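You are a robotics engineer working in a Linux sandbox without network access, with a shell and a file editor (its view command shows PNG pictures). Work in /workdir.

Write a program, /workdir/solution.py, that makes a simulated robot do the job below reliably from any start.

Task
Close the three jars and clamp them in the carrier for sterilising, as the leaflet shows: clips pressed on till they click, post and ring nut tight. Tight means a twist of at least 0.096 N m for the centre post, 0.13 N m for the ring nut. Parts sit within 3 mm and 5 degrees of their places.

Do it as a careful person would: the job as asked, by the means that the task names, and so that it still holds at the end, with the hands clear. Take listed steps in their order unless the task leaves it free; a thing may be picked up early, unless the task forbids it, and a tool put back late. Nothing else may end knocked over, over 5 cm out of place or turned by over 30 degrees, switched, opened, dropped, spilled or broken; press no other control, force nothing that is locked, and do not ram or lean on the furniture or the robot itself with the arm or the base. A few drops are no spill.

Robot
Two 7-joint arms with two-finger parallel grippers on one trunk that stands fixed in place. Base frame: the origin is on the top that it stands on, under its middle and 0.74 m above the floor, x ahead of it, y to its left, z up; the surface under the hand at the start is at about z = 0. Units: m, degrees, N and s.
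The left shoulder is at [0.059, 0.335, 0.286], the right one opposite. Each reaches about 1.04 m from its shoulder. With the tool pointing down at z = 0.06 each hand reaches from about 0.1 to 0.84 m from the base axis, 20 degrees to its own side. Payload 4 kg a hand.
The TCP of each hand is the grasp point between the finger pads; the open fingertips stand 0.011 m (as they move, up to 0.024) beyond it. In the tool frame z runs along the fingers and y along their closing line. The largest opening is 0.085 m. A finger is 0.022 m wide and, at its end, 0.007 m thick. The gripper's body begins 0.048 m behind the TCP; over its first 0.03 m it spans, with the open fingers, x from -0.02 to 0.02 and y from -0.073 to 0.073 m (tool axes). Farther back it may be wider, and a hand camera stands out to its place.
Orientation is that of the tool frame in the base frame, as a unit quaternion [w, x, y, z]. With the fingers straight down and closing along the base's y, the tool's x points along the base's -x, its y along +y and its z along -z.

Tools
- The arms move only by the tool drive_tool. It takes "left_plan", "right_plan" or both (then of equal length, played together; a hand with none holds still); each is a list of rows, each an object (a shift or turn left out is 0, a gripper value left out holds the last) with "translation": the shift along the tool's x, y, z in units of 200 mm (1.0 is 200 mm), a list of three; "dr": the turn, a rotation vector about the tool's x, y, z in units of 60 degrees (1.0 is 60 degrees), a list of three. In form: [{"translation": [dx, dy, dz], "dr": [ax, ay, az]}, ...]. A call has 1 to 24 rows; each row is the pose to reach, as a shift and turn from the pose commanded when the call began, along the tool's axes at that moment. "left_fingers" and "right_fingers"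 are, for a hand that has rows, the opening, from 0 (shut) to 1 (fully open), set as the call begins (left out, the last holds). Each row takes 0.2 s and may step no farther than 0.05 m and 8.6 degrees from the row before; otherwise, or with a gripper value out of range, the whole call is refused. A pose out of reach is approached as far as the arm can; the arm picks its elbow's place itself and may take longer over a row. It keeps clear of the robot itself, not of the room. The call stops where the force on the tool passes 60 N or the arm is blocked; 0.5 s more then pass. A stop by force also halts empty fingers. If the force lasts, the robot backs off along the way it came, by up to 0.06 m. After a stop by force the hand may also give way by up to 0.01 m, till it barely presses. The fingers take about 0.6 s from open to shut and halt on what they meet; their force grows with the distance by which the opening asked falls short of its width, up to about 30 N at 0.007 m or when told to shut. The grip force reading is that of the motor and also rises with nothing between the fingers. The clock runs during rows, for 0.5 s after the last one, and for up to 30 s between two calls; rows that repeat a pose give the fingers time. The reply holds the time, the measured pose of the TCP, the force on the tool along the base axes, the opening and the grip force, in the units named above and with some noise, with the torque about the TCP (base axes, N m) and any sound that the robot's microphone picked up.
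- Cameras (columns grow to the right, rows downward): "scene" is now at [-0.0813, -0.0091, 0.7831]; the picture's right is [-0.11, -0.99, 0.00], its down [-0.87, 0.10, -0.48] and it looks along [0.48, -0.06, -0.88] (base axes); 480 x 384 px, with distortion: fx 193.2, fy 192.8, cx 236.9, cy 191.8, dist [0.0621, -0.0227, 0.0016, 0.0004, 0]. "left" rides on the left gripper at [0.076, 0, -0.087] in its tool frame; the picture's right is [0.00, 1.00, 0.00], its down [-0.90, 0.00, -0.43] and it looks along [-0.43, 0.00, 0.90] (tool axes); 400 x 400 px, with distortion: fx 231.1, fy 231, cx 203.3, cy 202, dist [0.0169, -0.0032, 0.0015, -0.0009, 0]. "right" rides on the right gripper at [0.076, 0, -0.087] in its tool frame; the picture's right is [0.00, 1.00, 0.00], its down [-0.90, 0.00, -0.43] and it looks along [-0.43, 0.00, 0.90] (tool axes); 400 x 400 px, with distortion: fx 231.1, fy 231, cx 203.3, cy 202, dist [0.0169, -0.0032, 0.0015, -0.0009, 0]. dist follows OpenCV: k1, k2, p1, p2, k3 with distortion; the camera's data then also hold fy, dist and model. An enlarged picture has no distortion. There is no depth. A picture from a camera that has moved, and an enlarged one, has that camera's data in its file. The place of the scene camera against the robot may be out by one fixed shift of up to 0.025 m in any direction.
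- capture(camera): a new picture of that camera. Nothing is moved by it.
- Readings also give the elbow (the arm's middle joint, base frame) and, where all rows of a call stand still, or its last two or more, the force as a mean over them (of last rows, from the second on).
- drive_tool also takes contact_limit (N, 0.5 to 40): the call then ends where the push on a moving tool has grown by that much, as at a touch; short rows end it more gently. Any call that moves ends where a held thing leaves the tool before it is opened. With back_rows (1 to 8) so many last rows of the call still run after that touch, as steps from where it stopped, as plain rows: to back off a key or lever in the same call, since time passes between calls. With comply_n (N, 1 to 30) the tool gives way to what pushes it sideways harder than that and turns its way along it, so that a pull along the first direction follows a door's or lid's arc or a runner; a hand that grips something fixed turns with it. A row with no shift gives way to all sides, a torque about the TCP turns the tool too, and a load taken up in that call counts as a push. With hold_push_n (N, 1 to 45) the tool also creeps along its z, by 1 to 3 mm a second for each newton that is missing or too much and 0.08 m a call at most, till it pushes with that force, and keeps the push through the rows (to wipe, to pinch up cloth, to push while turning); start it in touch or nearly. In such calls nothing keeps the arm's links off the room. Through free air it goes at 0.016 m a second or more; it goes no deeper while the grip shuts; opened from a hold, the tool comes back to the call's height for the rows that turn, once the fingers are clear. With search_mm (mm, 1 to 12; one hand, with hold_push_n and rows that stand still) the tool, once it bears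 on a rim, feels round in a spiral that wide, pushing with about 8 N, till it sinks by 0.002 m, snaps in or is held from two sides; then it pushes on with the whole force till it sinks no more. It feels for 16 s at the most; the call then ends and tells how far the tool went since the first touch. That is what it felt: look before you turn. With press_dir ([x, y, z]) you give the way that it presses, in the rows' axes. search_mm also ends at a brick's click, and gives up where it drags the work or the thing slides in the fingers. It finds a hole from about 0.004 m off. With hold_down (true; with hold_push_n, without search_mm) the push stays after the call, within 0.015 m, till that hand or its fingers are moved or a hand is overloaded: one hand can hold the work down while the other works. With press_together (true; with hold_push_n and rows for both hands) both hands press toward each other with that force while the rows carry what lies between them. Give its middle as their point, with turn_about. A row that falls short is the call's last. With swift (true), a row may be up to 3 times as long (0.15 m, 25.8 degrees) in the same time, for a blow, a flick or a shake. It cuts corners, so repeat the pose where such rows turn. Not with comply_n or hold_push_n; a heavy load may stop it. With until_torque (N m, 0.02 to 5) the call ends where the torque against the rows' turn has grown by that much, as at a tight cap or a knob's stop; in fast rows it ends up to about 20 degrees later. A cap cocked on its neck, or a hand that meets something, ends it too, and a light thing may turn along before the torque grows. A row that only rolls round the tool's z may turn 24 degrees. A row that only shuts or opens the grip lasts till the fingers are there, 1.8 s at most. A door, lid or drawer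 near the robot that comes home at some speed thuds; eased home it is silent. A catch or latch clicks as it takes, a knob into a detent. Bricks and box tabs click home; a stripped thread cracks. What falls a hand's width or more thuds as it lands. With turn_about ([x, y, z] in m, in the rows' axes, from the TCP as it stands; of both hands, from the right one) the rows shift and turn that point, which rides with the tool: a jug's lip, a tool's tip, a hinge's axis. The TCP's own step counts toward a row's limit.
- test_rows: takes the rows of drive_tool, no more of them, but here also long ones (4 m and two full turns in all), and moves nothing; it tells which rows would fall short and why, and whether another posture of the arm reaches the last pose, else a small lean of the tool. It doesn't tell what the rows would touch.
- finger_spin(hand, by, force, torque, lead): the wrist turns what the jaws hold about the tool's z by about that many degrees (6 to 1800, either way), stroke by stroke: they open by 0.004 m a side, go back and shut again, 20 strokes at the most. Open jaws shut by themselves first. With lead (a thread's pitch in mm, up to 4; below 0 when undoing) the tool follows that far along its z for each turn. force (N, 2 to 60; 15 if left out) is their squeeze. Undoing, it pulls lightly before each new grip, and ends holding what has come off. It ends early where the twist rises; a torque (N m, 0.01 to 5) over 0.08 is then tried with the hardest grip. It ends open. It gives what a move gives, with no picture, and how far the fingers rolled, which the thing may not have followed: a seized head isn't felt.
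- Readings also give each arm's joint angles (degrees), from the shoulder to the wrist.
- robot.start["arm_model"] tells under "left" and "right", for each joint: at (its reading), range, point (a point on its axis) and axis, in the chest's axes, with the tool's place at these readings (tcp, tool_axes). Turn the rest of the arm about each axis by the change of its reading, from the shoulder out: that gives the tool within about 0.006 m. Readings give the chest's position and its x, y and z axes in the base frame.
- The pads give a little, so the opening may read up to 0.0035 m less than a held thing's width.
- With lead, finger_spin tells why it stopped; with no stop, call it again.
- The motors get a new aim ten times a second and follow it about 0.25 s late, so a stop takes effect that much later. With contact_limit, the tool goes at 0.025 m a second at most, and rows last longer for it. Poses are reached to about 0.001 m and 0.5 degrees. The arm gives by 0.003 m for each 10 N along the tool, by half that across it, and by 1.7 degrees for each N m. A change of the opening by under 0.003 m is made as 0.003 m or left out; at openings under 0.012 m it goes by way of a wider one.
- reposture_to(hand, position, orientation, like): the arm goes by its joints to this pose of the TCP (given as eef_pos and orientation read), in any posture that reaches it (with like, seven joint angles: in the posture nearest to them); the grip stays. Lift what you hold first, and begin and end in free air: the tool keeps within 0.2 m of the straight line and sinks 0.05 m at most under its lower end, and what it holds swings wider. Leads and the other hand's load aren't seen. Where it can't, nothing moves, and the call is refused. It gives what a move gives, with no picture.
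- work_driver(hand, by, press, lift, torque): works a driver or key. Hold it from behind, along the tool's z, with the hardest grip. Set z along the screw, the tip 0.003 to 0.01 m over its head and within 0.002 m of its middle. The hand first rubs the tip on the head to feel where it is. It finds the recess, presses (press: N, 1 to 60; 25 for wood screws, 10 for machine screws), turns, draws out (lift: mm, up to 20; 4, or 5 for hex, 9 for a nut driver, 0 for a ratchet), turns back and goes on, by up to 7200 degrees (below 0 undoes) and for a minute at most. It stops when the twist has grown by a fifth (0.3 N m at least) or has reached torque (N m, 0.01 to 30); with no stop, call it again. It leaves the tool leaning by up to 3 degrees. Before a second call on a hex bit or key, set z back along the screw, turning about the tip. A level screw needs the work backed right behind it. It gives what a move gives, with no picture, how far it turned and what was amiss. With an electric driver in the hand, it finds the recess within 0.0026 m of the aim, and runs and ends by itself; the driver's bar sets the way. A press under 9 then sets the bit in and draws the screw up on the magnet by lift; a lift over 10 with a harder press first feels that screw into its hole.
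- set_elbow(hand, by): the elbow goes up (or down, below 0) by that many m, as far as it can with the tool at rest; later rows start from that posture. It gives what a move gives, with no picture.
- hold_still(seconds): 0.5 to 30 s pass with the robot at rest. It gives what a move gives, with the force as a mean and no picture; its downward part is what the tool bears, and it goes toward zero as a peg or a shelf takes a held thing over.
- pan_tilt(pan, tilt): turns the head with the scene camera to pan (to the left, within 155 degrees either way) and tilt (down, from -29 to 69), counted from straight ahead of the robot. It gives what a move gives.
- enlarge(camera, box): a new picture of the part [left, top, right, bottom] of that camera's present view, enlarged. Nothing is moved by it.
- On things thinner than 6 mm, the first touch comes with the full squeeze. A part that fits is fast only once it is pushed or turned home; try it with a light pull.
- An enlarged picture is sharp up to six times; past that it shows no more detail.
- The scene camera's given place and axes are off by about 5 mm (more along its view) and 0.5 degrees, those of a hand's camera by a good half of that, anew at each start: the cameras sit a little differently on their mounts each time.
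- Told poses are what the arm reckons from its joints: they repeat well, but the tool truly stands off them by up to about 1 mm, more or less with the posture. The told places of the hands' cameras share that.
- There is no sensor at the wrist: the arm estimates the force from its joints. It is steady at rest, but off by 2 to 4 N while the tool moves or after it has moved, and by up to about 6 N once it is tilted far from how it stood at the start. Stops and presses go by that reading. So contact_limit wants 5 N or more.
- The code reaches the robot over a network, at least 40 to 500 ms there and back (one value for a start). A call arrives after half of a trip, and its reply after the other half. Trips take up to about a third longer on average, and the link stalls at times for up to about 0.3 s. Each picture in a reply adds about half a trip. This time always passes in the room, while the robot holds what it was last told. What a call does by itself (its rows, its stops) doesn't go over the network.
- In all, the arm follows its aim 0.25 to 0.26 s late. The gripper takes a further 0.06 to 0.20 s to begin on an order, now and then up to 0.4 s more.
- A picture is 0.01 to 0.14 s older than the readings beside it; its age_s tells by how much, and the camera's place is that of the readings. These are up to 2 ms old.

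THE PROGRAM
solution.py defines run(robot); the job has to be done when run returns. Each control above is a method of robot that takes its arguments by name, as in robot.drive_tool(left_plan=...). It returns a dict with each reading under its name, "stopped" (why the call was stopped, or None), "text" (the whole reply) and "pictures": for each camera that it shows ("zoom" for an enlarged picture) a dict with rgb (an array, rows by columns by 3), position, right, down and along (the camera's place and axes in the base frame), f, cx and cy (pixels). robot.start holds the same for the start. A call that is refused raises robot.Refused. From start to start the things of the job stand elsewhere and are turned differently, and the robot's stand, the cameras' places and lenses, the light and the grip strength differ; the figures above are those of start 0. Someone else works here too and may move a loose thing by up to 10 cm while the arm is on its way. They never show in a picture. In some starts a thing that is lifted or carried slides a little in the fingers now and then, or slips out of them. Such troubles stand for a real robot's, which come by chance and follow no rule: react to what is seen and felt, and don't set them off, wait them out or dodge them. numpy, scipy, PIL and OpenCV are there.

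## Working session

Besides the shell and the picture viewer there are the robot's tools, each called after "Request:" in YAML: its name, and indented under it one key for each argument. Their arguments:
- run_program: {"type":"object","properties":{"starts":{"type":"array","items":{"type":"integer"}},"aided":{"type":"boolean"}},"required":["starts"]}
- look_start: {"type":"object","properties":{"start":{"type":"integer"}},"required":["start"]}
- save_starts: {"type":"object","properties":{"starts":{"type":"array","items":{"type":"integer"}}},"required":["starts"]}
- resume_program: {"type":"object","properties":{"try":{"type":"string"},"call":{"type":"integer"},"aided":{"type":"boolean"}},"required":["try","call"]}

Start 0 reads:
time_s: 0.0
left_eef_pos: [0.4342, 0.152, 0.3273]
left_orientation: [0.0, 0.0, 1.0, 0.0]
left_wrist_force: [0.0, 0.0, 0.0]
left_moment: [0.0, 0.0, 0.0]
left_opening: 0.0852
left_gripper_force: 0.1
left_joint angles: [-9.0, 20.9, -49.3, 84.7, 15.9, 81.6, 139.2]
left_elbow: [0.202, 0.3599, 0.6808]
right_eef_pos: [0.408, -0.2113, 0.2893]
right_orientation: [0.0, 0.0, 1.0, 0.0]
right_wrist_force: [0.0, 0.0, 0.0]
right_moment: [0.0, 0.0, 0.0]
right_opening: 0.0852
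right_gripper_force: 0.1
right_joint angles: [-13.5, 13.2, -39.6, 98.3, 8.8, 71.7, 151.9]
right_elbow: [0.1479, -0.358, 0.6959]
chest position: [-0.0001, 0.0001, 0.2859]
chest axes: [[1.0, 0.0, 0.0], [0.0, 1.0, 0.0], [0.0, 0.0, 1.0]]
head pan, tilt: [-6.6, 61.1]
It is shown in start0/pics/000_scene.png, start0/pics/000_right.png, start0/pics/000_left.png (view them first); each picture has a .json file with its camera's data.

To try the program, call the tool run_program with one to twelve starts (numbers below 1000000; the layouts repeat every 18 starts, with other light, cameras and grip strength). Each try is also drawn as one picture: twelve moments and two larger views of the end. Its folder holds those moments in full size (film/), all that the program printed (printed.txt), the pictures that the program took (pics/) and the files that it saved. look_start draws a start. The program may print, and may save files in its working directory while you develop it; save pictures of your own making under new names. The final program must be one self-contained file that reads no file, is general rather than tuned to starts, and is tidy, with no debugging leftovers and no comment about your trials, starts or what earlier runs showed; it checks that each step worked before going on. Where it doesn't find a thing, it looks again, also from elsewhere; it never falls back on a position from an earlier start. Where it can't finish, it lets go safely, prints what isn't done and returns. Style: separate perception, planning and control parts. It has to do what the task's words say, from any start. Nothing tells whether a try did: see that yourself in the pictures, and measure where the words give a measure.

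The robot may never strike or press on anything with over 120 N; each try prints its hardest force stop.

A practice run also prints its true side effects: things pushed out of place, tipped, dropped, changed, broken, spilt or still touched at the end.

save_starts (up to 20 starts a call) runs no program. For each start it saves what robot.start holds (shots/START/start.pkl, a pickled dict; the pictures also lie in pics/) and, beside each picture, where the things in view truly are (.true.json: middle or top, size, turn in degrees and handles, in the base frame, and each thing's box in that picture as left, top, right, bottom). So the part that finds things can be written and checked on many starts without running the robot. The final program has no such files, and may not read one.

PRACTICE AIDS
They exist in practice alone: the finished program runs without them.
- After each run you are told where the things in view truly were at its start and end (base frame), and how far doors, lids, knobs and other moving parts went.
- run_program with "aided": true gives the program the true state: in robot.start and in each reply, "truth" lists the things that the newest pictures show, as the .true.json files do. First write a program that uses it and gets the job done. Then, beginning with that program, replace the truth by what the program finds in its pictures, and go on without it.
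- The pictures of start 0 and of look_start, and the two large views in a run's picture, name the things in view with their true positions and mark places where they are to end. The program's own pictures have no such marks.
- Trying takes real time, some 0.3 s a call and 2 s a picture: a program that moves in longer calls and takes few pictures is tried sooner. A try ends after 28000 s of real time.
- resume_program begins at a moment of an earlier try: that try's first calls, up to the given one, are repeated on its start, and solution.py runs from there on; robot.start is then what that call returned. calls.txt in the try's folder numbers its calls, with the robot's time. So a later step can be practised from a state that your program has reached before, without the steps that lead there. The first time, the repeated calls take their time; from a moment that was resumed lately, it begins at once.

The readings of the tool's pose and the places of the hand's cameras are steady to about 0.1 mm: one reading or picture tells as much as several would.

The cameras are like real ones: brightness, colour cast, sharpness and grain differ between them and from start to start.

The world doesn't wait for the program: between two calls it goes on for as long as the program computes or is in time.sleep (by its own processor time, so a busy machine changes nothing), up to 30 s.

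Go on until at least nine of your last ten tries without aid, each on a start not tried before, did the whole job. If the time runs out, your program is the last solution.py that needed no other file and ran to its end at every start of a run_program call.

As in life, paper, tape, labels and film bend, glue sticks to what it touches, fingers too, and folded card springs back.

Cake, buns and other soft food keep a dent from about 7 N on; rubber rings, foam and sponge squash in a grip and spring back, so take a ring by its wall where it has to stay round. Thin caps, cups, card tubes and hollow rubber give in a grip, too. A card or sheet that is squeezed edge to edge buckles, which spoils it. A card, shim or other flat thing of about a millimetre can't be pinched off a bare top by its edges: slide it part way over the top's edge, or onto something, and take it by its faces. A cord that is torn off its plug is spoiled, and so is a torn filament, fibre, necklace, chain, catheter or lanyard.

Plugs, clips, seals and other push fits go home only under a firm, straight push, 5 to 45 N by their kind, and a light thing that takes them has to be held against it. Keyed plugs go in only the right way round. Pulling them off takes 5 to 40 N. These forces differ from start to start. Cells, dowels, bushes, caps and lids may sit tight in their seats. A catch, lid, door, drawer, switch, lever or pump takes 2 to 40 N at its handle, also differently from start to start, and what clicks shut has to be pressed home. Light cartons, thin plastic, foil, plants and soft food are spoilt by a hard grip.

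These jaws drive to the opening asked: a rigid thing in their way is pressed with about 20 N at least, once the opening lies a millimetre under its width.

```bash
cd /workdir; ls -laR . | head -50; cat start0/pics/*.json; nproc; free -g; python3 -V; pip list 2>/dev/null
```

```text
.:
total 16
drwxr-xr-x  4 agent agent 4096 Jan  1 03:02 .
drwxr-xr-x 22 root  root  4096 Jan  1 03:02 ..
drwxr-xr-x  2 agent agent 4096 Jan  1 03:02 pics
drwxr-xr-x  3 agent agent 4096 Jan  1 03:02 start0

./pics:
total 8
drwxr-xr-x 2 agent agent 4096 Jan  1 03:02 .
drwxr-xr-x 4 agent agent 4096 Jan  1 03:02 ..

./start0:
total 12
drwxr-xr-x 3 agent agent 4096 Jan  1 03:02 .
drwxr-xr-x 4 agent agent 4096 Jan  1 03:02 ..
drwxr-xr-x 2 agent agent 4096 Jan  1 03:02 pics

./start0/pics:
total 820
drwxr-xr-x 2 agent agent   4096 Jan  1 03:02 .
drwxr-xr-x 3 agent agent   4096 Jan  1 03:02 ..
-rw-r--r-- 1 agent agent    273 Jan  1  1970 000_left.json
-rw-r--r-- 1 agent agent 232458 Jan  1  1970 000_left.png
-rw-r--r-- 1 agent agent    276 Jan  1  1970 000_right.json
-rw-r--r-- 1 agent agent 259213 Jan  1  1970 000_right.png
-rw-r--r-- 1 agent agent    277 Jan  1  1970 000_scene.json
-rw-r--r-- 1 agent agent 320785 Jan  1  1970 000_scene.png
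{"position": [0.3581, 0.1528, 0.4135], "right": [-0.0012, 1.0, 0.001], "down": [0.9019, 0.0006, 0.4321], "along": [0.4321, 0.0014, -0.9019], "f": 231.1, "cx": 203.3, "cy": 202.0, "fy": 231.0, "dist": [0.0169, -0.0032, 0.0015, -0.0009, 0], "model": "radial", "age_s": 0.118}{"position": [0.3326, -0.2115, 0.3759], "right": [-0.0006, 1.0, 0.0015], "down": [0.9023, -0.0001, 0.4312], "along": [0.4312, 0.0016, -0.9023], "f": 231.1, "cx": 203.3, "cy": 202.0, "fy": 231.0, "dist": [0.0169, -0.0032, 0.0015, -0.0009, 0], "model": "radial", "age_s": 0.108}{"position": [-0.0813, -0.0091, 0.7831], "right": [-0.1148, -0.9934, 0.0], "down": [-0.8697, 0.1005, -0.4832], "along": [0.48, -0.0555, -0.8755], "f": 193.2, "cx": 236.9, "cy": 191.8, "fy": 192.8, "dist": [0.0621, -0.0227, 0.0016, 0.0004, 0], "model": "radial", "age_s": 0.122}2
               total        used        free      shared  buff/cache   available
Mem:               3           0           3           0           0           3
Swap:              0           0           0
Python 3.13.15
```

View /workdir/start0/pics/000_scene.png

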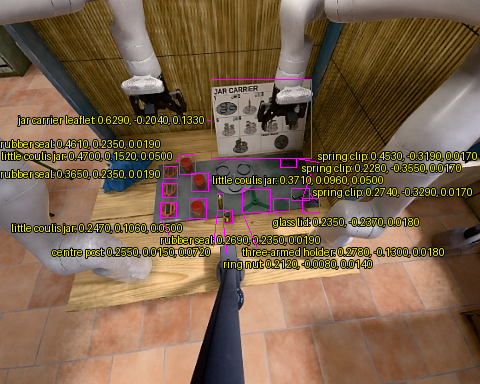

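View /workdir/start0/pics/000_right.png

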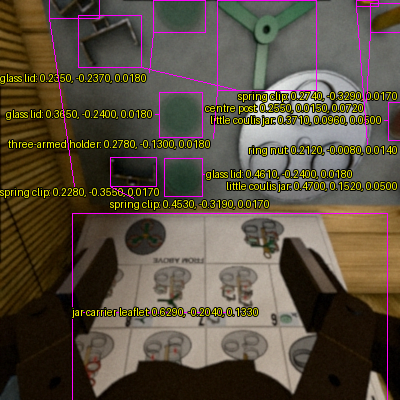

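View /workdir/start0/pics/000_left.png

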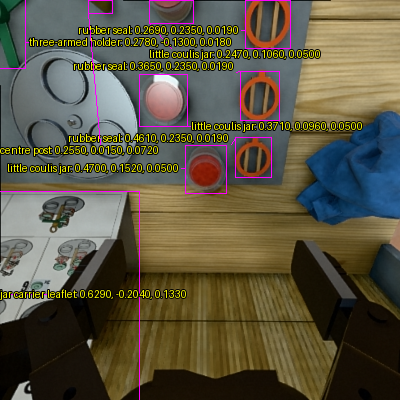

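Request:
save_starts:
  starts: [0,1,2,3,4,5,6,7,8,9,10,11,12,13,14,15,16,17]

```text
shots/0: start.pkl, pics/000_scene.true.json, pics/000_right.true.json, pics/000_left.true.json
shots/1: start.pkl, pics/000_scene.true.json, pics/000_right.true.json, pics/000_left.true.json
shots/2: start.pkl, pics/000_scene.true.json, pics/000_right.true.json, pics/000_left.true.json
shots/3: start.pkl, pics/000_scene.true.json, pics/000_right.true.json, pics/000_left.true.json
shots/4: start.pkl, pics/000_scene.true.json, pics/000_right.true.json, pics/000_left.true.json
shots/5: start.pkl, pics/000_scene.true.json, pics/000_right.true.json, pics/000_left.true.json
shots/6: start.pkl, pics/000_scene.true.json, pics/000_right.true.json, pics/000_left.true.json
shots/7: start.pkl, pics/000_scene.true.json, pics/000_right.true.json, pics/000_left.true.json
shots/8: start.pkl, pics/000_scene.true.json, pics/000_right.true.json, pics/000_left.true.json
shots/9: start.pkl, pics/000_scene.true.json, pics/000_right.true.json, pics/000_left.true.json
shots/10: start.pkl, pics/000_scene.true.json, pics/000_right.true.json, pics/000_left.true.json
shots/11: start.pkl, pics/000_scene.true.json, pics/000_right.true.json, pics/000_left.true.json
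shots/12: start.pkl, pics/000_scene.true.json, pics/000_right.true.json, pics/000_left.true.json
shots/13: start.pkl, pics/000_scene.true.json, pics/000_right.true.json, pics/000_left.true.json
shots/14: start.pkl, pics/000_scene.true.json, pics/000_right.true.json, pics/000_left.true.json
shots/15: start.pkl, pics/000_scene.true.json, pics/000_right.true.json, pics/000_left.true.json
shots/16: start.pkl, pics/000_scene.true.json, pics/000_right.true.json, pics/000_left.true.json
shots/17: start.pkl, pics/000_scene.true.json, pics/000_right.true.json, pics/000_left.true.json
```

Request:
look_start:
  start: 1

```text
time_s: 0.0
left_eef_pos: [0.4301, 0.1625, 0.2646]
left_orientation: [0.001, 0.0, 1.0, 0.0]
left_wrist_force: [0.0, 0.0, 0.0]
left_moment: [0.0, 0.0, 0.0]
left_opening: 0.0852
left_gripper_force: 0.0
left_joint angles: [-7.4, 21.2, -43.6, 94.9, 15.4, 70.0, 140.4]
left_elbow: [0.2059, 0.3561, 0.6799]
right_eef_pos: [0.4883, -0.2383, 0.2496]
right_orientation: [0.0, -0.001, 1.0, -0.001]
right_wrist_force: [0.0, 0.0, 0.0]
right_moment: [0.0, 0.0, 0.0]
right_opening: 0.0852
right_gripper_force: 0.1
right_joint angles: [-1.8, 21.9, -19.4, 91.5, 7.8, 67.8, 160.8]
right_elbow: [0.215, -0.341, 0.6771]
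chest position: [0.0002, -0.0, 0.2858]
chest axes: [[1.0, 0.0004, 0.0], [-0.0004, 1.0, 0.0], [0.0, 0.0, 1.0]]
head pan, tilt: [-4.8, 60.8]
pictures: runs/002_start1/pics/000_scene.png, runs/002_start1/pics/000_right.png, runs/002_start1/pics/000_left.png
```

View /workdir/runs/002_start1/pics/000_scene.png

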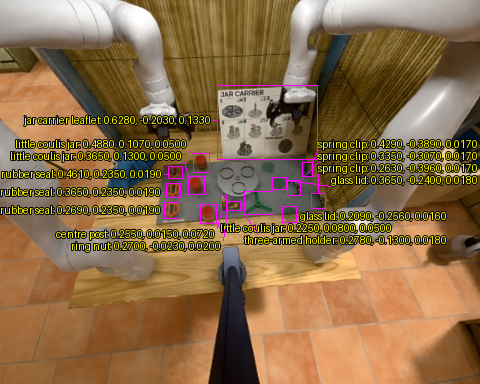

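```bash
cd /workdir; python3 -c "
import json,pickle
for s in range(18):
    d=json.load(open(f'shots/{s}/pics/000_scene.true.json'))
    p=pickle.load(open(f'shots/{s}/start.pkl','rb'))
    print('---',s,p['left_eef_pos'],p['right_eef_pos'],p['head pan, tilt'],p['chest position'])
    for t in sorted(d['things'],key=lambda t:t['name']):
        print('  ',t['name'][:14],t['centre'],t['yaw'],t['tilt'],t['foot_top_z'], t['size'] if s<2 else '')
"
```

```text
--- 0 [0.4342, 0.152, 0.3273] [0.408, -0.2113, 0.2893] [-6.6, 61.1] [-0.0001, 0.0001, 0.2859]
   centre post [0.255, 0.015, 0.072] -90.0 0 [0.01, 0.135] [0.018, 0.018, 0.124]
   glass lid [0.235, -0.237, 0.018] -93.0 0 [0.01, 0.025] [0.061, 0.061, 0.015]
   glass lid [0.365, -0.24, 0.018] -90.0 0 [0.01, 0.025] [0.061, 0.061, 0.015]
   glass lid [0.461, -0.24, 0.018] -90.0 0 [0.01, 0.025] [0.061, 0.061, 0.015]
   jar carrier le [0.629, -0.204, 0.133] -90.0 0 [0.0, 0.265] [0.42, 0.193, 0.265]
   little coulis  [0.247, 0.106, 0.05] 169.0 0 [0.01, 0.09] [0.062, 0.062, 0.08]
   little coulis  [0.371, 0.096, 0.05] -8.0 0 [0.01, 0.09] [0.062, 0.062, 0.08]
   little coulis  [0.47, 0.152, 0.05] -179.0 0 [0.01, 0.09] [0.062, 0.062, 0.08]
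   ring nut [0.212, -0.008, 0.014] 88.0 91 [-0.001, 0.028] [0.04, 0.028, 0.054]
   rubber seal [0.269, 0.235, 0.019] -90.0 0 [0.018, 0.021] [0.061, 0.068, 0.002]
   rubber seal [0.365, 0.235, 0.019] -90.0 0 [0.018, 0.021] [0.061, 0.068, 0.002]
   rubber seal [0.461, 0.235, 0.019] -90.0 0 [0.018, 0.021] [0.061, 0.068, 0.002]
   spring clip [0.274, -0.329, 0.017] -70.0 90 [0.01, 0.024] [0.068, 0.014, 0.04]
   spring clip [0.228, -0.355, 0.017] 121.0 90 [0.01, 0.024] [0.068, 0.014, 0.04]
   spring clip [0.453, -0.319, 0.017] 83.0 90 [0.01, 0.024] [0.068, 0.014, 0.04]
   three-armed ho [0.278, -0.13, 0.018] 90.0 0 [0.01, 0.026] [0.122, 0.106, 0.016]
--- 1 [0.4301, 0.1625, 0.2646] [0.4883, -0.2383, 0.2496] [-4.8, 60.8] [0.0002, -0.0, 0.2858]
   centre post [0.255, 0.015, 0.072] -90.0 0 [0.01, 0.135] [0.018, 0.018, 0.124]
   glass lid [0.209, -0.256, 0.016] 116.0 17 [-0.003, 0.035] [0.061, 0.061, 0.015]
   glass lid [0.365, -0.24, 0.018] -90.0 0 [0.01, 0.025] [0.061, 0.061, 0.015]
   glass lid [0.456, -0.207, 0.018] -25.0 0 [0.01, 0.025] [0.061, 0.061, 0.015]
   jar carrier le [0.628, -0.203, 0.133] -90.0 0 [0.0, 0.265] [0.42, 0.193, 0.265]
   little coulis  [0.225, 0.08, 0.05] -62.0 0 [0.01, 0.09] [0.062, 0.062, 0.08]
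   little coulis  [0.365, 0.13, 0.05] -90.0 0 [0.01, 0.09] [0.062, 0.062, 0.08]
   little coulis  [0.488, 0.107, 0.05] -172.0 0 [0.01, 0.09] [0.062, 0.062, 0.08]
   ring nut [0.27, -0.023, 0.02] 151.0 106 [-0.001, 0.041] [0.04, 0.028, 0.054]
   rubber seal [0.269, 0.235, 0.019] -90.0 0 [0.018, 0.021] [0.061, 0.068, 0.002]
   rubber seal [0.365, 0.235, 0.019] -90.0 0 [0.018, 0.021] [0.061, 0.068, 0.002]
   rubber seal [0.461, 0.235, 0.019] -90.0 0 [0.018, 0.021] [0.061, 0.068, 0.002]
   spring clip [0.263, -0.396, 0.017] 4.0 90 [0.01, 0.024] [0.068, 0.014, 0.04]
   spring clip [0.335, -0.307, 0.017] 14.0 90 [0.01, 0.024] [0.068, 0.014, 0.04]
   spring clip [0.429, -0.389, 0.017] 165.0 90 [0.01, 0.024] [0.068, 0.014, 0.04]
   three-armed ho [0.278, -0.13, 0.018] 90.0 0 [0.01, 0.026] [0.122, 0.106, 0.016]
--- 2 [0.4212, 0.1842, 0.2548] [0.4084, -0.2101, 0.2717] [-0.2, 66.5] [-0.0002, 0.0, 0.2859]
   centre post [0.255, 0.015, 0.072] -90.0 0 [0.01, 0.135] 
   glass lid [0.358, -0.412, 0.017] -132.0 7 [0.004, 0.029] 
   glass lid [0.365, -0.24, 0.018] -90.0 0 [0.01, 0.025] 
   glass lid [0.482, -0.207, 0.018] -77.0 0 [0.01, 0.025] 
   jar carrier le [0.632, -0.228, 0.133] -89.0 0 [0.0, 0.265] 
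   little coulis  [0.223, 0.147, 0.05] -143.0 0 [0.01, 0.09] 
   little coulis  [0.368, 0.11, 0.05] 151.0 0 [0.01, 0.09] 
   little coulis  [0.495, 0.134, 0.05] 134.0 0 [0.01, 0.09] 
   ring nut [0.257, 0.055, 0.02] 38.0 106 [-0.001, 0.041] 
   rubber seal [0.269, 0.235, 0.019] -90.0 0 [0.018, 0.021] 
   rubber seal [0.365, 0.235, 0.019] -90.0 0 [0.018, 0.021] 
   rubber seal [0.461, 0.235, 0.019] -90.0 0 [0.018, 0.021] 
   spring clip [0.214, -0.398, 0.017] -108.0 117 [-0.005, 0.039] 
   spring clip [0.308, -0.296, 0.017] -171.0 90 [0.01, 0.024] 
   spring clip [0.482, -0.406, 0.017] 84.0 92 [0.0, 0.034] 
   three-armed ho [0.215, -0.111, 0.018] -155.0 0 [0.01, 0.026] 
--- 3 [0.4453, 0.1158, 0.3263] [0.2434, -0.6156, 0.2987] [-11.8, 61.9] [0.0, -0.0002, 0.2858]Traceback (most recent call last):
  File "<string>", line 8, in <module>
    print('  ',t['name'][:14],t['centre'],t['yaw'],t['tilt'],t['foot_top_z'], t['size'] if s<2 else '')
                                          ~^^^^^^^
KeyError: 'yaw'
```

```bash
cd /workdir; cat > solution.py <<'E'
import numpy as np
from scipy.spatial.transform import Rotation as R
from PIL import Image
def rot(q): return R.from_quat([q[1],q[2],q[3],q[0]])
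def run(robot):
    st=robot.start
    r=robot.drive_tool(right_plan=[{"translation":[0.05*(i+1)*1.0,-0.15*(i+1),0]} for i in range(6)],
        left_plan=[{"translation":[0.05*(i+1)*1.0,0.15*(i+1),0]} for i in range(6)])
    print(r.keys()); print(r['text']); print(r['pictures'].keys())
    r=robot.pan_tilt(pan=-12,tilt=50)
    print(r['text']); print(r['pictures'].keys())
    r=robot.capture(camera='scene')
    p=r['pictures']['scene']
    def proj(P):
        d=np.array(P)-p['position']; z=d@p['along']
        return p['cx']+p['f']*(d@p['right'])/z, p['cy']+p['f']*(d@p['down'])/z
    for P,h in [((0.63,-0.2,0.14),55),((0.63,-0.1,0.2),28),((0.63,-0.3,0.2),28),((0.6,-0.1,0.07),28),((0.6,-0.3,0.07),28),((0.35,0.15,0.02),45),((0.33,-0.05,0.02),45),((0.33,-0.3,0.02),45)]:
        u,v=proj(P)
        r=robot.enlarge(camera='scene',box=[int(u-h),int(v-h),int(u+h),int(v+h)])
        z=r['pictures']['zoom']
        print({a:(b if a!='rgb' else b.shape) for a,b in z.items()}, r['text'])
E
```

```text
(no output)
```

Request:
run_program:
  starts: [0]
  aided: true

```text
start 0: the program ran to its end; ended at 10 s after 11 calls; force stops 0; side effects: none; picture: runs/003_start0/film.png
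truly, at the start (base frame, m): little coulis jar middle [0.247, 0.106, 0.05], turned 169.0 degrees; rubber seal middle [0.269, 0.235, 0.019], turned -90.0 degrees; glass lid middle [0.235, -0.237, 0.018], turned -93.0 degrees; little coulis jar middle [0.371, 0.096, 0.05], turned -8.0 degrees; rubber seal middle [0.365, 0.235, 0.019], turned -90.0 degrees; glass lid middle [0.365, -0.24, 0.018], turned -90.0 degrees; little coulis jar middle [0.47, 0.152, 0.05], turned -179.0 degrees; rubber seal middle [0.461, 0.235, 0.019], turned -90.0 degrees; glass lid middle [0.461, -0.24, 0.018], turned -90.0 degrees; three-armed holder middle [0.278, -0.13, 0.018], turned 90.0 degrees; spring clip middle [0.274, -0.329, 0.017], turned -70.0 degrees; spring clip middle [0.228, -0.355, 0.017], turned 121.0 degrees; spring clip middle [0.453, -0.319, 0.017], turned 83.0 degrees; centre post middle [0.255, 0.015, 0.072], turned -90.0 degrees; ring nut middle [0.212, -0.008, 0.014], turned 88.0 degrees; jar carrier leaflet middle [0.629, -0.204, 0.133], turned -90.0 degrees
truly, at the end (base frame, m): little coulis jar middle [0.247, 0.106, 0.05], turned 169.0 degrees; rubber seal middle [0.269, 0.235, 0.019], turned -90.0 degrees; glass lid middle [0.235, -0.237, 0.018], turned -93.0 degrees; little coulis jar middle [0.371, 0.096, 0.05], turned -8.0 degrees; rubber seal middle [0.365, 0.235, 0.019], turned -90.0 degrees; glass lid middle [0.365, -0.24, 0.018], turned -90.0 degrees; little coulis jar middle [0.47, 0.152, 0.05], turned -179.0 degrees; rubber seal middle [0.461, 0.235, 0.019], turned -90.0 degrees; glass lid middle [0.461, -0.24, 0.018], turned -90.0 degrees; three-armed holder middle [0.278, -0.13, 0.018], turned 90.0 degrees; spring clip middle [0.274, -0.329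, 0.017], turned -70.0 degrees; spring clip middle [0.228, -0.355, 0.017], turned 121.0 degrees; spring clip middle [0.453, -0.319, 0.017], turned 83.0 degrees; centre post middle [0.255, 0.015, 0.072], turned -90.0 degrees; ring nut middle [0.212, -0.008, 0.014], turned 88.0 degrees; little blue t-shirt middle [0.486, 0.433, 0.035], its own corners (two of the hem, then the upper outer ends) [[0.411, 0.434, 0.002], [0.477, 0.44, 0.001], [0.539, 0.341, 0.001], [0.428, 0.515, 0.001]], the middle of its top edge [0.576, 0.41, 0.002], 21% lying open
n': array([-0.0667, -0.0194,  0.7998]), 'right': array([-2.062e-01, -9.785e-01,  3.000e-04]), 'down': array([-0.7513,  0.1581, -0.6407]), 'along': array([ 0.6269, -0.1324, -0.7678]), 'f': 677.9, 'cx': 218.9, 'cy': 285.0, 'age_s': 0.103, 'rgb': (384, 480, 3)} 3.51 times; it has an f, cx and cy of its own
{'position': array([-0.0667, -0.0194,  0.7998]), 'right': array([-2.062e-01, -9.785e-01,  3.000e-04]), 'down': array([-0.7513,  0.1581, -0.6407]), 'along': array([ 0.6269, -0.1324, -0.7678]), 'f': 1328.2, 'cx': 335.1, 'cy': 416.7, 'age_s': 0.114, 'rgb': (384, 480, 3)} 6.87 times; it has an f, cx and cy of its own
{'position': array([-0.0667, -0.0194,  0.7998]), 'right': array([-2.062e-01, -9.785e-01,  3.000e-04]), 'down': array([-0.7513,  0.1581, -0.6407]), 'along': array([ 0.6269, -0.1324, -0.7678]), 'f': 1328.2, 'cx': 61.3, 'cy': 457.9, 'age_s': 0.115, 'rgb': (384, 480, 3)} 6.87 times; it has an f, cx and cy of its own
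{'position': array([-0.0667, -0.0194,  0.7998]), 'right': array([-2.062e-01, -9.785e-01,  3.000e-04]), 'down': array([-0.7513,  0.1581, -0.6407]), 'along': array([ 0.6269, -0.1324, -0.7678]), 'f': 1324.4, 'cx': 321.2, 'cy': 259.0, 'age_s': 0.12, 'rgb': (384, 480, 3)} 6.86 times; it has an f, cx and cy of its own
{'position': array([-0.0667, -0.0194,  0.7998]), 'right': array([-2.062e-01, -9.785e-01,  3.000e-04]), 'down': array([-0.7513,  0.1581, -0.6407]), 'along': array([ 0.6269, -0.1324, -0.7678]), 'f': 1324.4, 'cx': 68.7, 'cy': 293.4, 'age_s': 0.108, 'rgb': (384, 480, 3)} 6.86 times; it has an f, cx and cy of its own
{'position': array([-0.0667, -0.0194,  0.7998]), 'right': array([-2.062e-01, -9.785e-01,  3.000e-04]), 'down': array([-0.7513,  0.1581, -0.6407]), 'along': array([ 0.6269, -0.1324, -0.7678]), 'f': 834.7, 'cx': 490.6, 'cy': -17.6, 'age_s': 0.119, 'rgb': (384, 480, 3)} 4.32 times; it has an f, cx and cy of its own
{'position': array([-0.0667, -0.0194,  0.7998]), 'right': array([-2.062e-01, -9.785e-01,  3.000e-04]), 'down': array([-0.7513,  0.1581, -0.6407]), 'along': array([ 0.6269, -0.1324, -0.7678]), 'f': 833.9, 'cx': 290.9, 'cy': 3.4, 'age_s': 0.114, 'rgb': (384, 480, 3)} 4.32 times; it has an f, cx and cy of its own
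{'position': array([-0.0667, -0.0194,  0.7998]), 'right': array([-2.062e-01, -9.785e-01,  3.000e-04]), 'down': array([-0.7513,  0.1581, -0.6407]), 'along': array([ 0.6269, -0.1324, -0.7678]), 'f': 830.9, 'cx': 65.3, 'cy': 46.5, 'age_s': 0.092, 'rgb': (384, 480, 3)} 4.30 times; it has an f, cx and cy of its own
```

```bash
cd /workdir; ls -R runs/003_start0; cat runs/003_start0/calls.txt; head -60 runs/003_start0/printed.txt;  python3 -c "
import json,pickle
for s in range(18):
    d=json.load(open(f'shots/{s}/pics/000_scene.true.json'))
    p=pickle.load(open(f'shots/{s}/start.pkl','rb'))
    print('---',s,p['left_eef_pos'],p['right_eef_pos'],p['head pan, tilt'])
    by={}
    for t in d['things']:
        c=t.get('centre',[0,0,0])
        by.setdefault(t['name'],[]).append('(%d,%d,%d|%s,%s)'%(c[0]*1000,c[1]*1000,c[2]*1000,int(t.get('yaw',0)),t.get('tilt')))
    for k in sorted(by): print('  ',k[:14],' '.join(by[k]))
"
```

```text
runs/003_start0:
calls.txt
film
film.png
pics
printed.txt
solution.py

runs/003_start0/film:
00_0s.png
01_0s.png
02_0s.png
03_5s.png
04_5s.png
05_5s.png
06_5s.png
07_5s.png
08_5s.png
09_10s.png
10_10s.png
11_10s.png

runs/003_start0/pics:
000_left.json
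000_left.png
000_right.json
000_right.png
000_scene.json
000_scene.png
003_scene.json
003_scene.png
004_zoom.json
004_zoom.png
005_zoom.json
005_zoom.png
006_zoom.json
006_zoom.png
007_zoom.json
007_zoom.png
008_zoom.json
008_zoom.png
009_zoom.json
009_zoom.png
010_zoom.json
010_zoom.png
011_zoom.json
011_zoom.png
1 3.4 s drive_tool
2 4.8 s pan_tilt
3 5.2 s capture
4 5.8 s enlarge
5 6.3 s enlarge
6 6.8 s enlarge
7 7.4 s enlarge
8 8.0 s enlarge
9 8.5 s enlarge
10 9.0 s enlarge
11 9.5 s enlarge
dict_keys(['stopped', 'text', 'time_s', 'left_eef_pos', 'left_orientation', 'left_wrist_force', 'left_moment', 'left_opening', 'left_gripper_force', 'left_joint angles', 'left_elbow', 'right_eef_pos', 'right_orientation', 'right_wrist_force', 'right_moment', 'right_opening', 'right_gripper_force', 'right_joint angles', 'right_elbow', "left joints allow a turn about the tool's z of", "right joints allow a turn about the tool's z of", 'chest position', 'chest axes', 'head pan, tilt', 'truth', 'pictures'])
time_s: 3.4
left_eef_pos: [0.3742, 0.3322, 0.3273]
left_orientation: [0.001, 0.0, 1.0, -0.001]
left_wrist_force: [0.0, 2.0, -2.9]
left_moment: [-0.29, 0.17, 0.05]
left_opening: 0.0852
left_gripper_force: 0.1
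left_joint angles: [-62.1, 5.6, -65.9, 100.4, 5.2, 77.3, 175.1]
left_elbow: [0.0678, 0.3649, 0.7049]
right_eef_pos: [0.3531, -0.3719, 0.291]
right_orientation: [0.001, -0.021, 1.0, -0.008]
right_wrist_force: [16.0, 37.1, -3.4]
right_moment: [-1.11, 0.38, 0.77]
right_opening: 0.0789
right_gripper_force: 0.0
right_joint angles: [-84.2, 12.4, -87.8, 108.4, 14.0, 71.6, 174.3]
right_elbow: [0.0569, -0.415, 0.698]
left joints allow a turn about the tool's z of: [70.0, -350.0]
right joints allow a turn about the tool's z of: [360.0, -60.0]
chest position: [0.0, 0.0002, 0.2859]
chest axes: [[1.0, 0.0001, -0.0002], [-0.0001, 1.0, -0.0003], [0.0002, 0.0003, 1.0]]
head pan, tilt: [-6.6, 61.1]
dict_keys([])
time_s: 4.8
left_eef_pos: [0.3743, 0.3318, 0.3271]
left_orientation: [0.0, 0.0, 1.0, 0.0]
left_wrist_force: [-0.1, 1.8, -2.7]
left_moment: [-0.3, 0.16, 0.1]
left_opening: 0.0852
left_gripper_force: 0.1
left_joint angles: [-61.7, 5.7, -65.8, 100.4, 5.3, 77.3, 174.9]
left_elbow: [0.0692, 0.366, 0.7051]
right_eef_pos: [0.3528, -0.372, 0.2908]
right_orientation: [0.0, -0.023, 1.0, -0.01]
right_wrist_force: [15.6, 37.2, -3.8]
right_moment: [-1.09, 0.33, 0.76]
right_opening: 0.0789
right_gripper_force: 0.0
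right_joint angles: [-83.9, 12.3, -87.7, 108.4, 14.1, 71.6, 174.3]
right_elbow: [0.0571, -0.414, 0.6979]
chest position: [-0.0001, 0.0002, 0.2859]
chest axes: [[1.0, 0.0, -0.0002], [0.0, 1.0, -0.0003], [0.0002, 0.0003, 1.0]]
head pan, tilt: [-11.9, 50.2]
dict_keys([])
{'position': array([-0.0667, -0.0194,  0.7998]), 'right': array([-2.062e-01, -9.785e-01,  3.000e-04]), 'down': array([-0.7513,  0.1581, -0.6407]), 'along': array([ 0.6269, -0.1324, -0.7678]), 'f': 677.9, 'cx': 218.9, 'cy': 285.0, 'age_s': 0.103, 'rgb': (384, 480, 3)} 3.51 times; it has an f, cx and cy of its own
{'position': array([-0.0667, -0.0194,  0.7998]), 'right': array([-2.062e-01, -9.785e-01,  3.000e-04]), 'down': array([-0.7513,  0.1581, -0.6407]), 'along': array([ 0.6269, -0.1324, -0.7678]), 'f': 1328.2, 'cx': 335.1, 'cy': 416.7, 'age_s': 0.114, 'rgb': (384, 480, 3)} 6.87 times; it has an f, cx and cy of its own
{'position': array([-0.0667, -0.0194,  0.7998]), 'right': array([-2.062e-01, -9.785e-01,  3.000e-04]), 'down': array([-0.7513,  0.1581, -0.6407]), 'along': array([ 0.6269, -0.1324, -0.7678]), 'f': 1328.2, 'cx': 61.3, 'cy': 457.9, 'age_s': 0.115, 'rgb': (384, 480, 3)} 6.87 times; it has an f, cx and cy of its own
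{'position': array([-0.0667, -0.0194,  0.7998]), 'right': array([-2.062e-01, -9.785e-01,  3.000e-04]), 'down': array([-0.7513,  0.1581, -0.6407]), 'along': array([ 0.6269, -0.1324, -0.7678]), 'f': 1324.4, 'cx': 321.2, 'cy': 259.0, 'age_s': 0.12, 'rgb': (384, 480, 3)} 6.86 times; it has an f, cx and cy of its own
{'position': array([-0.0667, -0.0194,  0.7998]), 'right': array([-2.062e-01, -9.785e-01,  3.000e-04]), 'down': array([-0.7513,  0.1581, -0.6407]), 'along': array([ 0.6269, -0.1324, -0.7678]), 'f': 1324.4, 'cx': 68.7, 'cy': 293.4, 'age_s': 0.108, 'rgb': (384, 480, 3)} 6.86 times; it has an f, cx and cy of its own
{'position': array([-0.0667, -0.0194,  0.7998]), 'right': array([-2.062e-01, -9.785e-01,  3.000e-04]), 'down': array([-0.7513,  0.1581, -0.6407]), 'along': array([ 0.6269, -0.1324, -0.7678]), 'f': 834.7, 'cx': 490.6, 'cy': -17.6, 'age_s': 0.119, 'rgb': (384, 480, 3)} 4.32 times; it has an f, cx and cy of its own
{'position': array([-0.0667, -0.0194,  0.7998]), 'right': array([-2.062e-01, -9.785e-01,  3.000e-04]), 'down': array([-0.7513,  0.1581, -0.6407]), 'along': array([ 0.6269, -0.1324, -0.7678]), 'f': 833.9, 'cx': 290.9, 'cy': 3.4, 'age_s': 0.114, 'rgb': (384, 480, 3)} 4.32 times; it has an f, cx and cy of its own
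{'position': array([-0.0667, -0.0194,  0.7998]), 'right': array([-2.062e-01, -9.785e-01,  3.000e-04]), 'down': array([-0.7513,  0.1581, -0.6407]), 'along': array([ 0.6269, -0.1324, -0.7678]), 'f': 830.9, 'cx': 65.3, 'cy': 46.5, 'age_s': 0.092, 'rgb': (384, 480, 3)} 4.30 times; it has an f, cx and cy of its own
--- 0 [0.4342, 0.152, 0.3273] [0.408, -0.2113, 0.2893] [-6.6, 61.1]
   centre post (255,15,72|-90,0)
   glass lid (235,-237,18|-93,0) (365,-240,18|-90,0) (461,-240,18|-90,0)
   jar carrier le (629,-204,133|-90,0)
   little coulis  (247,106,50|169,0) (371,96,50|-8,0) (470,152,50|-179,0)
   ring nut (212,-8,14|88,91)
   rubber seal (269,235,19|-90,0) (365,235,19|-90,0) (461,235,19|-90,0)
   spring clip (274,-329,17|-70,90) (228,-355,17|121,90) (453,-319,17|83,90)
   three-armed ho (278,-130,18|90,0)
--- 1 [0.4301, 0.1625, 0.2646] [0.4883, -0.2383, 0.2496] [-4.8, 60.8]
   centre post (255,15,72|-90,0)
   glass lid (209,-256,16|116,17) (365,-240,18|-90,0) (456,-207,18|-25,0)
   jar carrier le (628,-203,133|-90,0)
   little coulis  (225,80,50|-62,0) (365,130,50|-90,0) (488,107,50|-172,0)
   ring nut (270,-23,20|151,106)
   rubber seal (269,235,19|-90,0) (365,235,19|-90,0) (461,235,19|-90,0)
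   spring clip (263,-396,17|4,90) (335,-307,17|14,90) (429,-389,17|165,90)
   three-armed ho (278,-130,18|90,0)
--- 2 [0.4212, 0.1842, 0.2548] [0.4084, -0.2101, 0.2717] [-0.2, 66.5]
   centre post (255,15,72|-90,0)
   glass lid (358,-412,17|-132,7) (365,-240,18|-90,0) (482,-207,18|-77,0)
   jar carrier le (632,-228,133|-89,0)
   little coulis  (223,147,50|-143,0) (368,110,50|151,0) (495,134,50|134,0)
   ring nut (257,55,20|38,106)
   rubber seal (269,235,19|-90,0) (365,235,19|-90,0) (461,235,19|-90,0)
   spring clip (214,-398,17|-108,117) (308,-296,17|-171,90) (482,-406,17|84,92)
   three-armed ho (215,-111,18|-155,0)
--- 3 [0.4453, 0.1158, 0.3263] [0.2434, -0.6156, 0.2987] [-11.8, 61.9]
   blue hand towe (208,-537,585|0,None)
   carrier base (405,-105,25|-90,0)
   centre post (255,-35,72|-90,0)
   glass lid (281,-289,18|-176,0)
   little blue t- (486,383,35|0,None)
   little coulis  (233,59,50|-121,0) (389,46,50|85,0) (507,57,50|84,0)
   ring nut (201,-71,15|-90,121)
   rubber seal (269,185,19|-90,0) (365,185,19|-90,0) (461,185,19|-90,0)
   spring clip (300,-459,18|-37,119) (255,-384,17|-87,90) (422,-423,17|-36,90)
   three-armed ho (278,-180,18|90,0)
--- 4 [0.427, 0.1707, 0.2906] [0.4217, -0.1832, 0.2921] [-9.8, 63.4]
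   centre post (205,15,72|-90,0)
   glass lid (230,-262,18|78,0) (315,-240,18|-90,0) (411,-240,18|-90,0)
   jar carrier le (591,-214,133|-90,0)
   little coulis  (169,140,50|122,0) (343,112,50|148,0) (445,116,50|-44,0)
   ring nut (155,-36,15|-90,121)
   rubber seal (219,235,19|-90,0) (315,235,19|-90,0) (411,235,19|-90,0)
   spring clip (244,-412,16|31,113) (315,-345,30|-90,0) (449,-358,17|-88,90)
   three-armed ho (228,-130,18|90,0)
--- 5 [0.4322, 0.1575, 0.2654] [0.4181, -0.1911, 0.285] [-13.4, 54.9]
   centre post (205,15,72|-90,0)
   glass lid (219,-240,18|-90,0) (315,-240,18|-90,0) (411,-240,18|-90,0)
   jar carrier le (587,-215,133|-91,0)
   little coulis  (222,93,50|-90,0) (315,130,50|-90,0) (419,111,50|75,0)
   ring nut (200,-45,37|-90,0)
   rubber seal (219,235,19|-90,0) (315,235,19|-90,0) (411,235,19|-90,0)
   spring clip (240,-415,14|-15,109) (274,-314,17|126,90) (348,-377,17|-39,90)
   three-armed ho (228,-130,18|90,0)
--- 6 [0.4436, 0.1202, 0.2603] [0.5002, -0.3039, 0.2551] [-11.6, 66.3]
   centre post (255,15,72|-90,0)
   glass lid (257,-253,18|-68,0) (372,-258,18|-79,0) (466,-265,18|-4,0)
   jar carrier le (632,-215,133|-89,0)
   little coulis  (143,91,29|-97,87) (365,130,50|-90,0) (586,120,29|-94,87)
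   ring nut (250,-45,37|-90,0)
   rubber seal (269,235,19|-90,0) (365,235,19|-90,0) (461,235,19|-90,0)
   spring clip (221,-363,17|-126,90) (338,-348,17|93,90) (382,-408,17|-90,90)
   three-armed ho (278,-130,18|90,0)
--- 7 [0.4255, 0.176, 0.3563] [0.393, -0.2386, 0.3139] [-12.4, 63.5]
   centre post (205,15,72|-90,0)
   glass lid (163,-253,17|122,19) (315,-240,18|-90,0) (411,-240,18|-90,0)
   jar carrier le (580,-220,133|-90,0)
   little coulis  (221,144,50|82,0) (315,130,50|-90,0) (449,111,50|-157,0)
   ring nut (167,57,14|69,91)
   rubber seal (219,235,19|-90,0) (315,235,19|-90,0) (411,235,19|-90,0)
   spring clip (253,-410,17|-32,115) (315,-345,30|-90,0) (378,-341,17|-169,90)
   three-armed ho (228,-130,18|90,0)
--- 8 [0.433, 0.1526, 0.2807] [0.5709, -0.3204, 0.2547] [-8.5, 64.7]
   centre post (255,15,72|-90,0)
   glass lid (258,-310,18|102,0) (365,-240,18|-90,0) (461,-240,18|-90,0)
   jar carrier le (630,-220,133|-90,0)
   little coulis  (247,101,50|-137,0) (374,112,50|-137,0) (580,104,30|94,87)
   ring nut (208,19,14|152,90)
   rubber seal (269,235,19|-90,0) (365,235,19|-90,0) (461,235,19|-90,0)
   spring clip (301,-408,17|-176,90) (346,-372,17|19,90) (470,-391,17|165,90)
   three-armed ho (202,-137,16|-49,10)
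--- 9 [0.4391, 0.1372, 0.3364] [0.5068, -0.311, 0.2918] [-16.6, 56.2]
   centre post (255,15,72|-90,0)
   glass lid (253,-253,18|-123,0) (365,-240,18|-90,0) (452,-212,18|6,0)
   jar carrier le (639,-215,133|-89,0)
   little coulis  (221,101,50|-81,0) (361,150,50|84,0) (495,93,50|-5,0)
   ring nut (223,-31,14|102,91)
   rubber seal (269,235,19|-90,0) (365,235,19|-90,0) (461,235,19|-90,0)
   spring clip (300,-397,17|-34,90) (225,-386,17|147,90) (383,-330,17|171,90)
   three-armed ho (278,-130,18|90,0)
--- 10 [0.3615, 0.1033, 0.3566] [0.4779, -0.2585, 0.2548] [-8.2, 60.8]
   centre post (255,15,72|-90,0)
   glass lid (314,-393,18|-179,0) (365,-240,18|-90,0) (451,-209,18|12,0)
   jar carrier le (630,-220,133|-90,0)
   little coulis  (238,113,50|-149,0) (375,110,50|121,0) (477,98,50|119,0)
   ring nut (269,-29,20|-81,106)
   rubber seal (269,235,19|-90,0) (365,235,19|-90,0) (461,235,19|-90,0)
   spring clip (210,-347,16|148,83) (307,-302,17|-166,90) (421,-309,17|159,90)
   three-armed ho (278,-130,18|90,0)
--- 11 [0.5066, 0.1965, 0.2792] [0.5629, -0.348, 0.2625] [-1.3, 53.2]
   centre post (255,15,72|-90,0)
   glass lid (269,-240,18|-90,0) (365,-240,18|-90,0) (449,-214,18|87,0)
   jar carrier le (630,-220,133|-90,0)
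   little coulis  (269,100,50|22,0) (365,130,50|-90,0) (580,100,30|83,87)
   ring nut (250,-45,37|-90,0)
   rubber seal (269,235,19|-90,0) (365,235,19|-90,0) (461,235,19|-90,0)
   spring clip (230,-323,17|-58,90) (336,-363,17|-25,90) (461,-391,17|-143,90)
   three-armed ho (278,-130,18|90,0)
--- 12 [0.4469, 0.1069, 0.3157] [0.4153, -0.1979, 0.2654] [-14.7, 61.1]
   centre post (255,15,72|-90,0)
   glass lid (208,-278,16|-13,16) (365,-240,18|-90,0) (461,-240,18|-90,0)
   jar carrier le (634,-224,133|-90,0)
   little coulis  (268,109,50|-52,0) (365,130,50|-90,0) (499,119,50|-74,0)
   ring nut (250,-45,37|-90,0)
   rubber seal (269,235,19|-90,0) (365,235,19|-90,0) (461,235,19|-90,0)
   spring clip (244,-407,17|163,90) (331,-367,17|28,90) (481,-298,17|171,90)
   three-armed ho (223,-158,20|97,12)
--- 13 [0.3663, 0.0874, 0.3475] [0.4924, -0.2301, 0.2596] [-15.5, 54.5]
   centre post (255,15,72|-90,0)
   glass lid (269,-240,18|-90,0) (365,-240,18|-90,0) (461,-240,18|-90,0)
   jar carrier le (630,-220,133|-90,0)
   little coulis  (226,87,50|-144,0) (336,126,50|-114,0) (428,116,50|-13,0)
   ring nut (250,-45,37|-90,0)
   rubber seal (269,235,19|-90,0) (365,235,19|-90,0) (461,235,19|-90,0)
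   spring clip (285,-398,17|82,90) (331,-301,17|-5,90) (426,-391,17|157,90)
   three-armed ho (278,-130,18|90,0)
--- 14 [0.4502, 0.0937, 0.2759] [0.4045, -0.2185, 0.3037] [-9.2, 60.2]
   carrier base (405,-55,25|-90,0)
   centre post (255,15,72|-90,0)
   glass lid (217,-303,18|168,0) (365,-240,18|-90,0) (450,-261,18|-2,0)
   little coulis  (233,102,50|156,0) (373,101,50|-104,0) (489,116,50|149,0)
   ring nut (351,-316,20|22,106)
   rubber seal (269,235,19|-90,0) (365,235,19|-90,0) (461,235,19|-90,0)
   spring clip (327,-396,17|81,90) (213,-402,17|121,90) (422,-410,17|157,90)
   three-armed ho (278,-130,18|90,0)
--- 15 [0.435, 0.1494, 0.3161] [0.3919, -0.2417, 0.3391] [-14.1, 68.8]
   centre post (205,15,72|-90,0)
   glass lid (219,-240,18|-90,0) (315,-240,18|-90,0) (411,-240,18|-90,0)
   jar carrier le (580,-220,133|-90,0)
   little coulis  (97,122,29|100,87) (299,113,50|-135,0) (447,145,50|156,0)
   ring nut (200,-45,37|-90,0)
   rubber seal (219,235,19|-90,0) (315,235,19|-90,0) (411,235,19|-90,0)
   spring clip (176,-340,17|180,90) (316,-410,17|36,116) (442,-335,17|-116,90)
   three-armed ho (228,-130,18|90,0)
--- 16 [0.4384, 0.1397, 0.3064] [0.3984, -0.23, 0.3354] [-2.0, 61.8]
   centre post (255,15,72|-90,0)
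   glass lid (269,-240,18|-90,0) (365,-240,18|-90,0) (461,-240,18|-90,0)
   jar carrier le (630,-220,133|-90,0)
   little coulis  (164,23,30|110,87) (355,124,50|126,0) (578,98,30|-100,87)
   ring nut (201,-32,12|1,100)
   rubber seal (269,235,19|-90,0) (365,235,19|-90,0) (461,235,19|-90,0)
   spring clip (271,-326,17|-81,90) (302,-393,17|-12,90) (469,-372,17|96,90)
   three-armed ho (278,-130,18|90,0)
--- 17 [0.4338, 0.1498, 0.3104] [0.4033, -0.2208, 0.2991] [-12.6, 55.8]
   centre post (255,15,72|-90,0)
   glass lid (227,-239,18|85,0) (425,-205,18|160,0) (455,-290,18|-1,0)
   jar carrier le (630,-202,133|-91,0)
   little coulis  (218,145,50|-122,0) (372,113,50|-37,0) (584,128,30|-106,87)
   ring nut (218,17,14|66,91)
   rubber seal (269,235,19|-90,0) (365,235,19|-90,0) (461,235,19|-90,0)
   spring clip (270,-415,14|12,109) (326,-358,17|96,90) (424,-387,17|-109,90)
   three-armed ho (278,-130,18|90,0)
```

View /workdir/runs/003_start0/film.png

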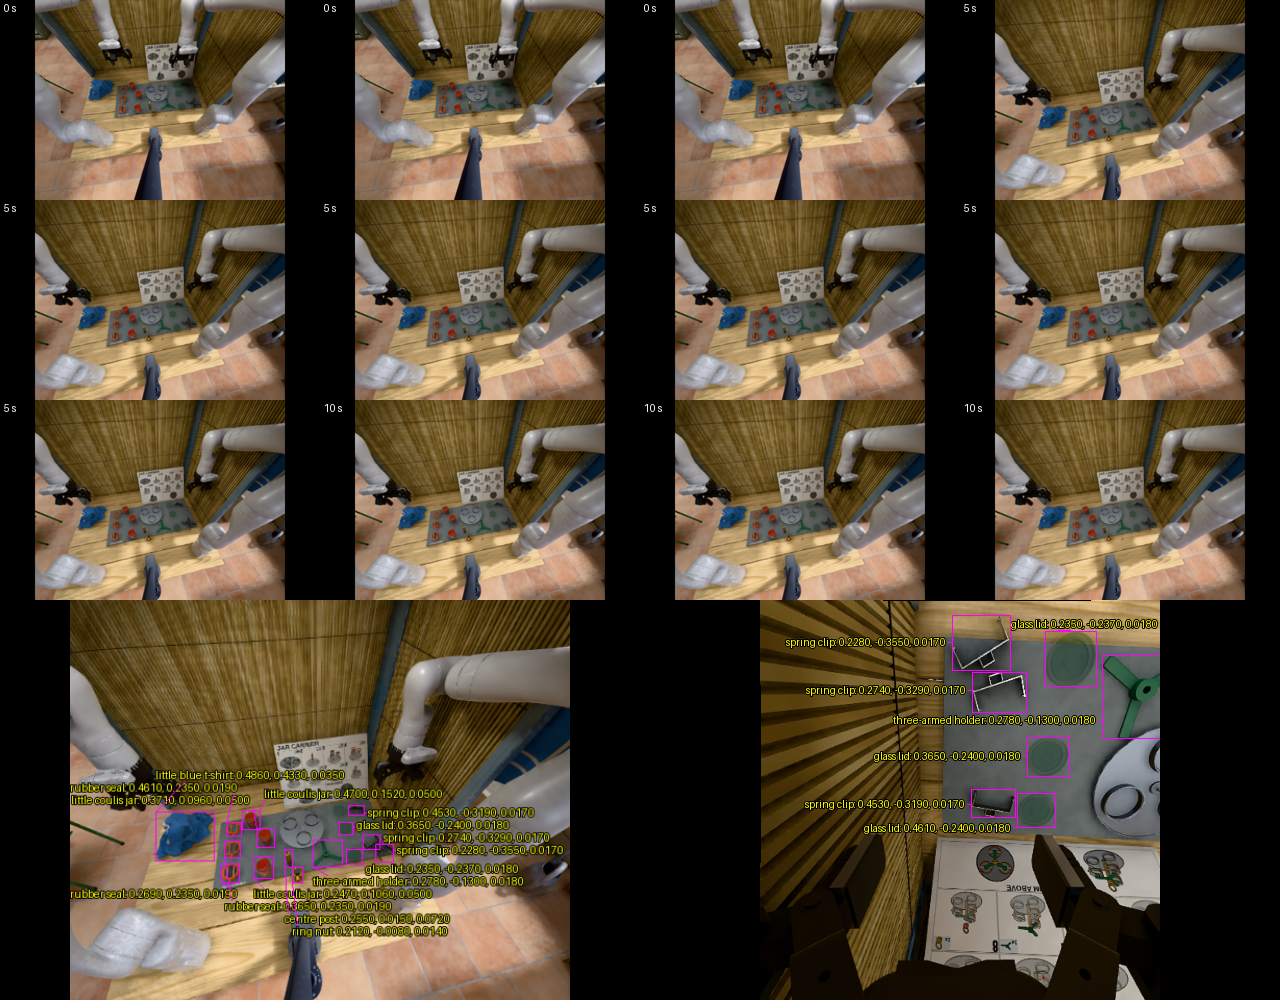

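```bash
cd /workdir; mkdir -p tools v; cat > tools/mont.py <<'E'
import sys
from PIL import Image, ImageDraw
def mont(files,out,cols=2,scale=1.0,label=True):
    ims=[Image.open(f).convert('RGB') for f in files]
    ims=[i.resize((int(i.width*scale),int(i.height*scale)),Image.LANCZOS) for i in ims]
    w=max(i.width for i in ims);h=max(i.height for i in ims)
    rows=(len(ims)+cols-1)//cols
    M=Image.new('RGB',(w*cols,h*rows))
    d=ImageDraw.Draw(M)
    for k,i in enumerate(ims):
        M.paste(i,((k%cols)*w,(k//cols)*h))
        if label:
            p=files[k].split('/')
            d.text(((k%cols)*w+3,(k//cols)*h+3),(p[-3] if len(p)>2 else '')+'/'+p[-1],fill=(255,255,0))
    M.save(out)
if __name__=='__main__':
    mont(sys.argv[4:],sys.argv[1],int(sys.argv[2]),float(sys.argv[3]))
E
P=runs/003_start0/pics; python3 tools/mont.py v/a.png 1 2.5 $P/004_zoom.png; python3 tools/mont.py v/b.png 2 1.6 $P/00[5-8]_zoom.png;  python3 tools/mont.py v/c.png 2 1.6 $P/009_zoom.png $P/01*_zoom.png $P/003_scene.png
```

```text
(no output)
```

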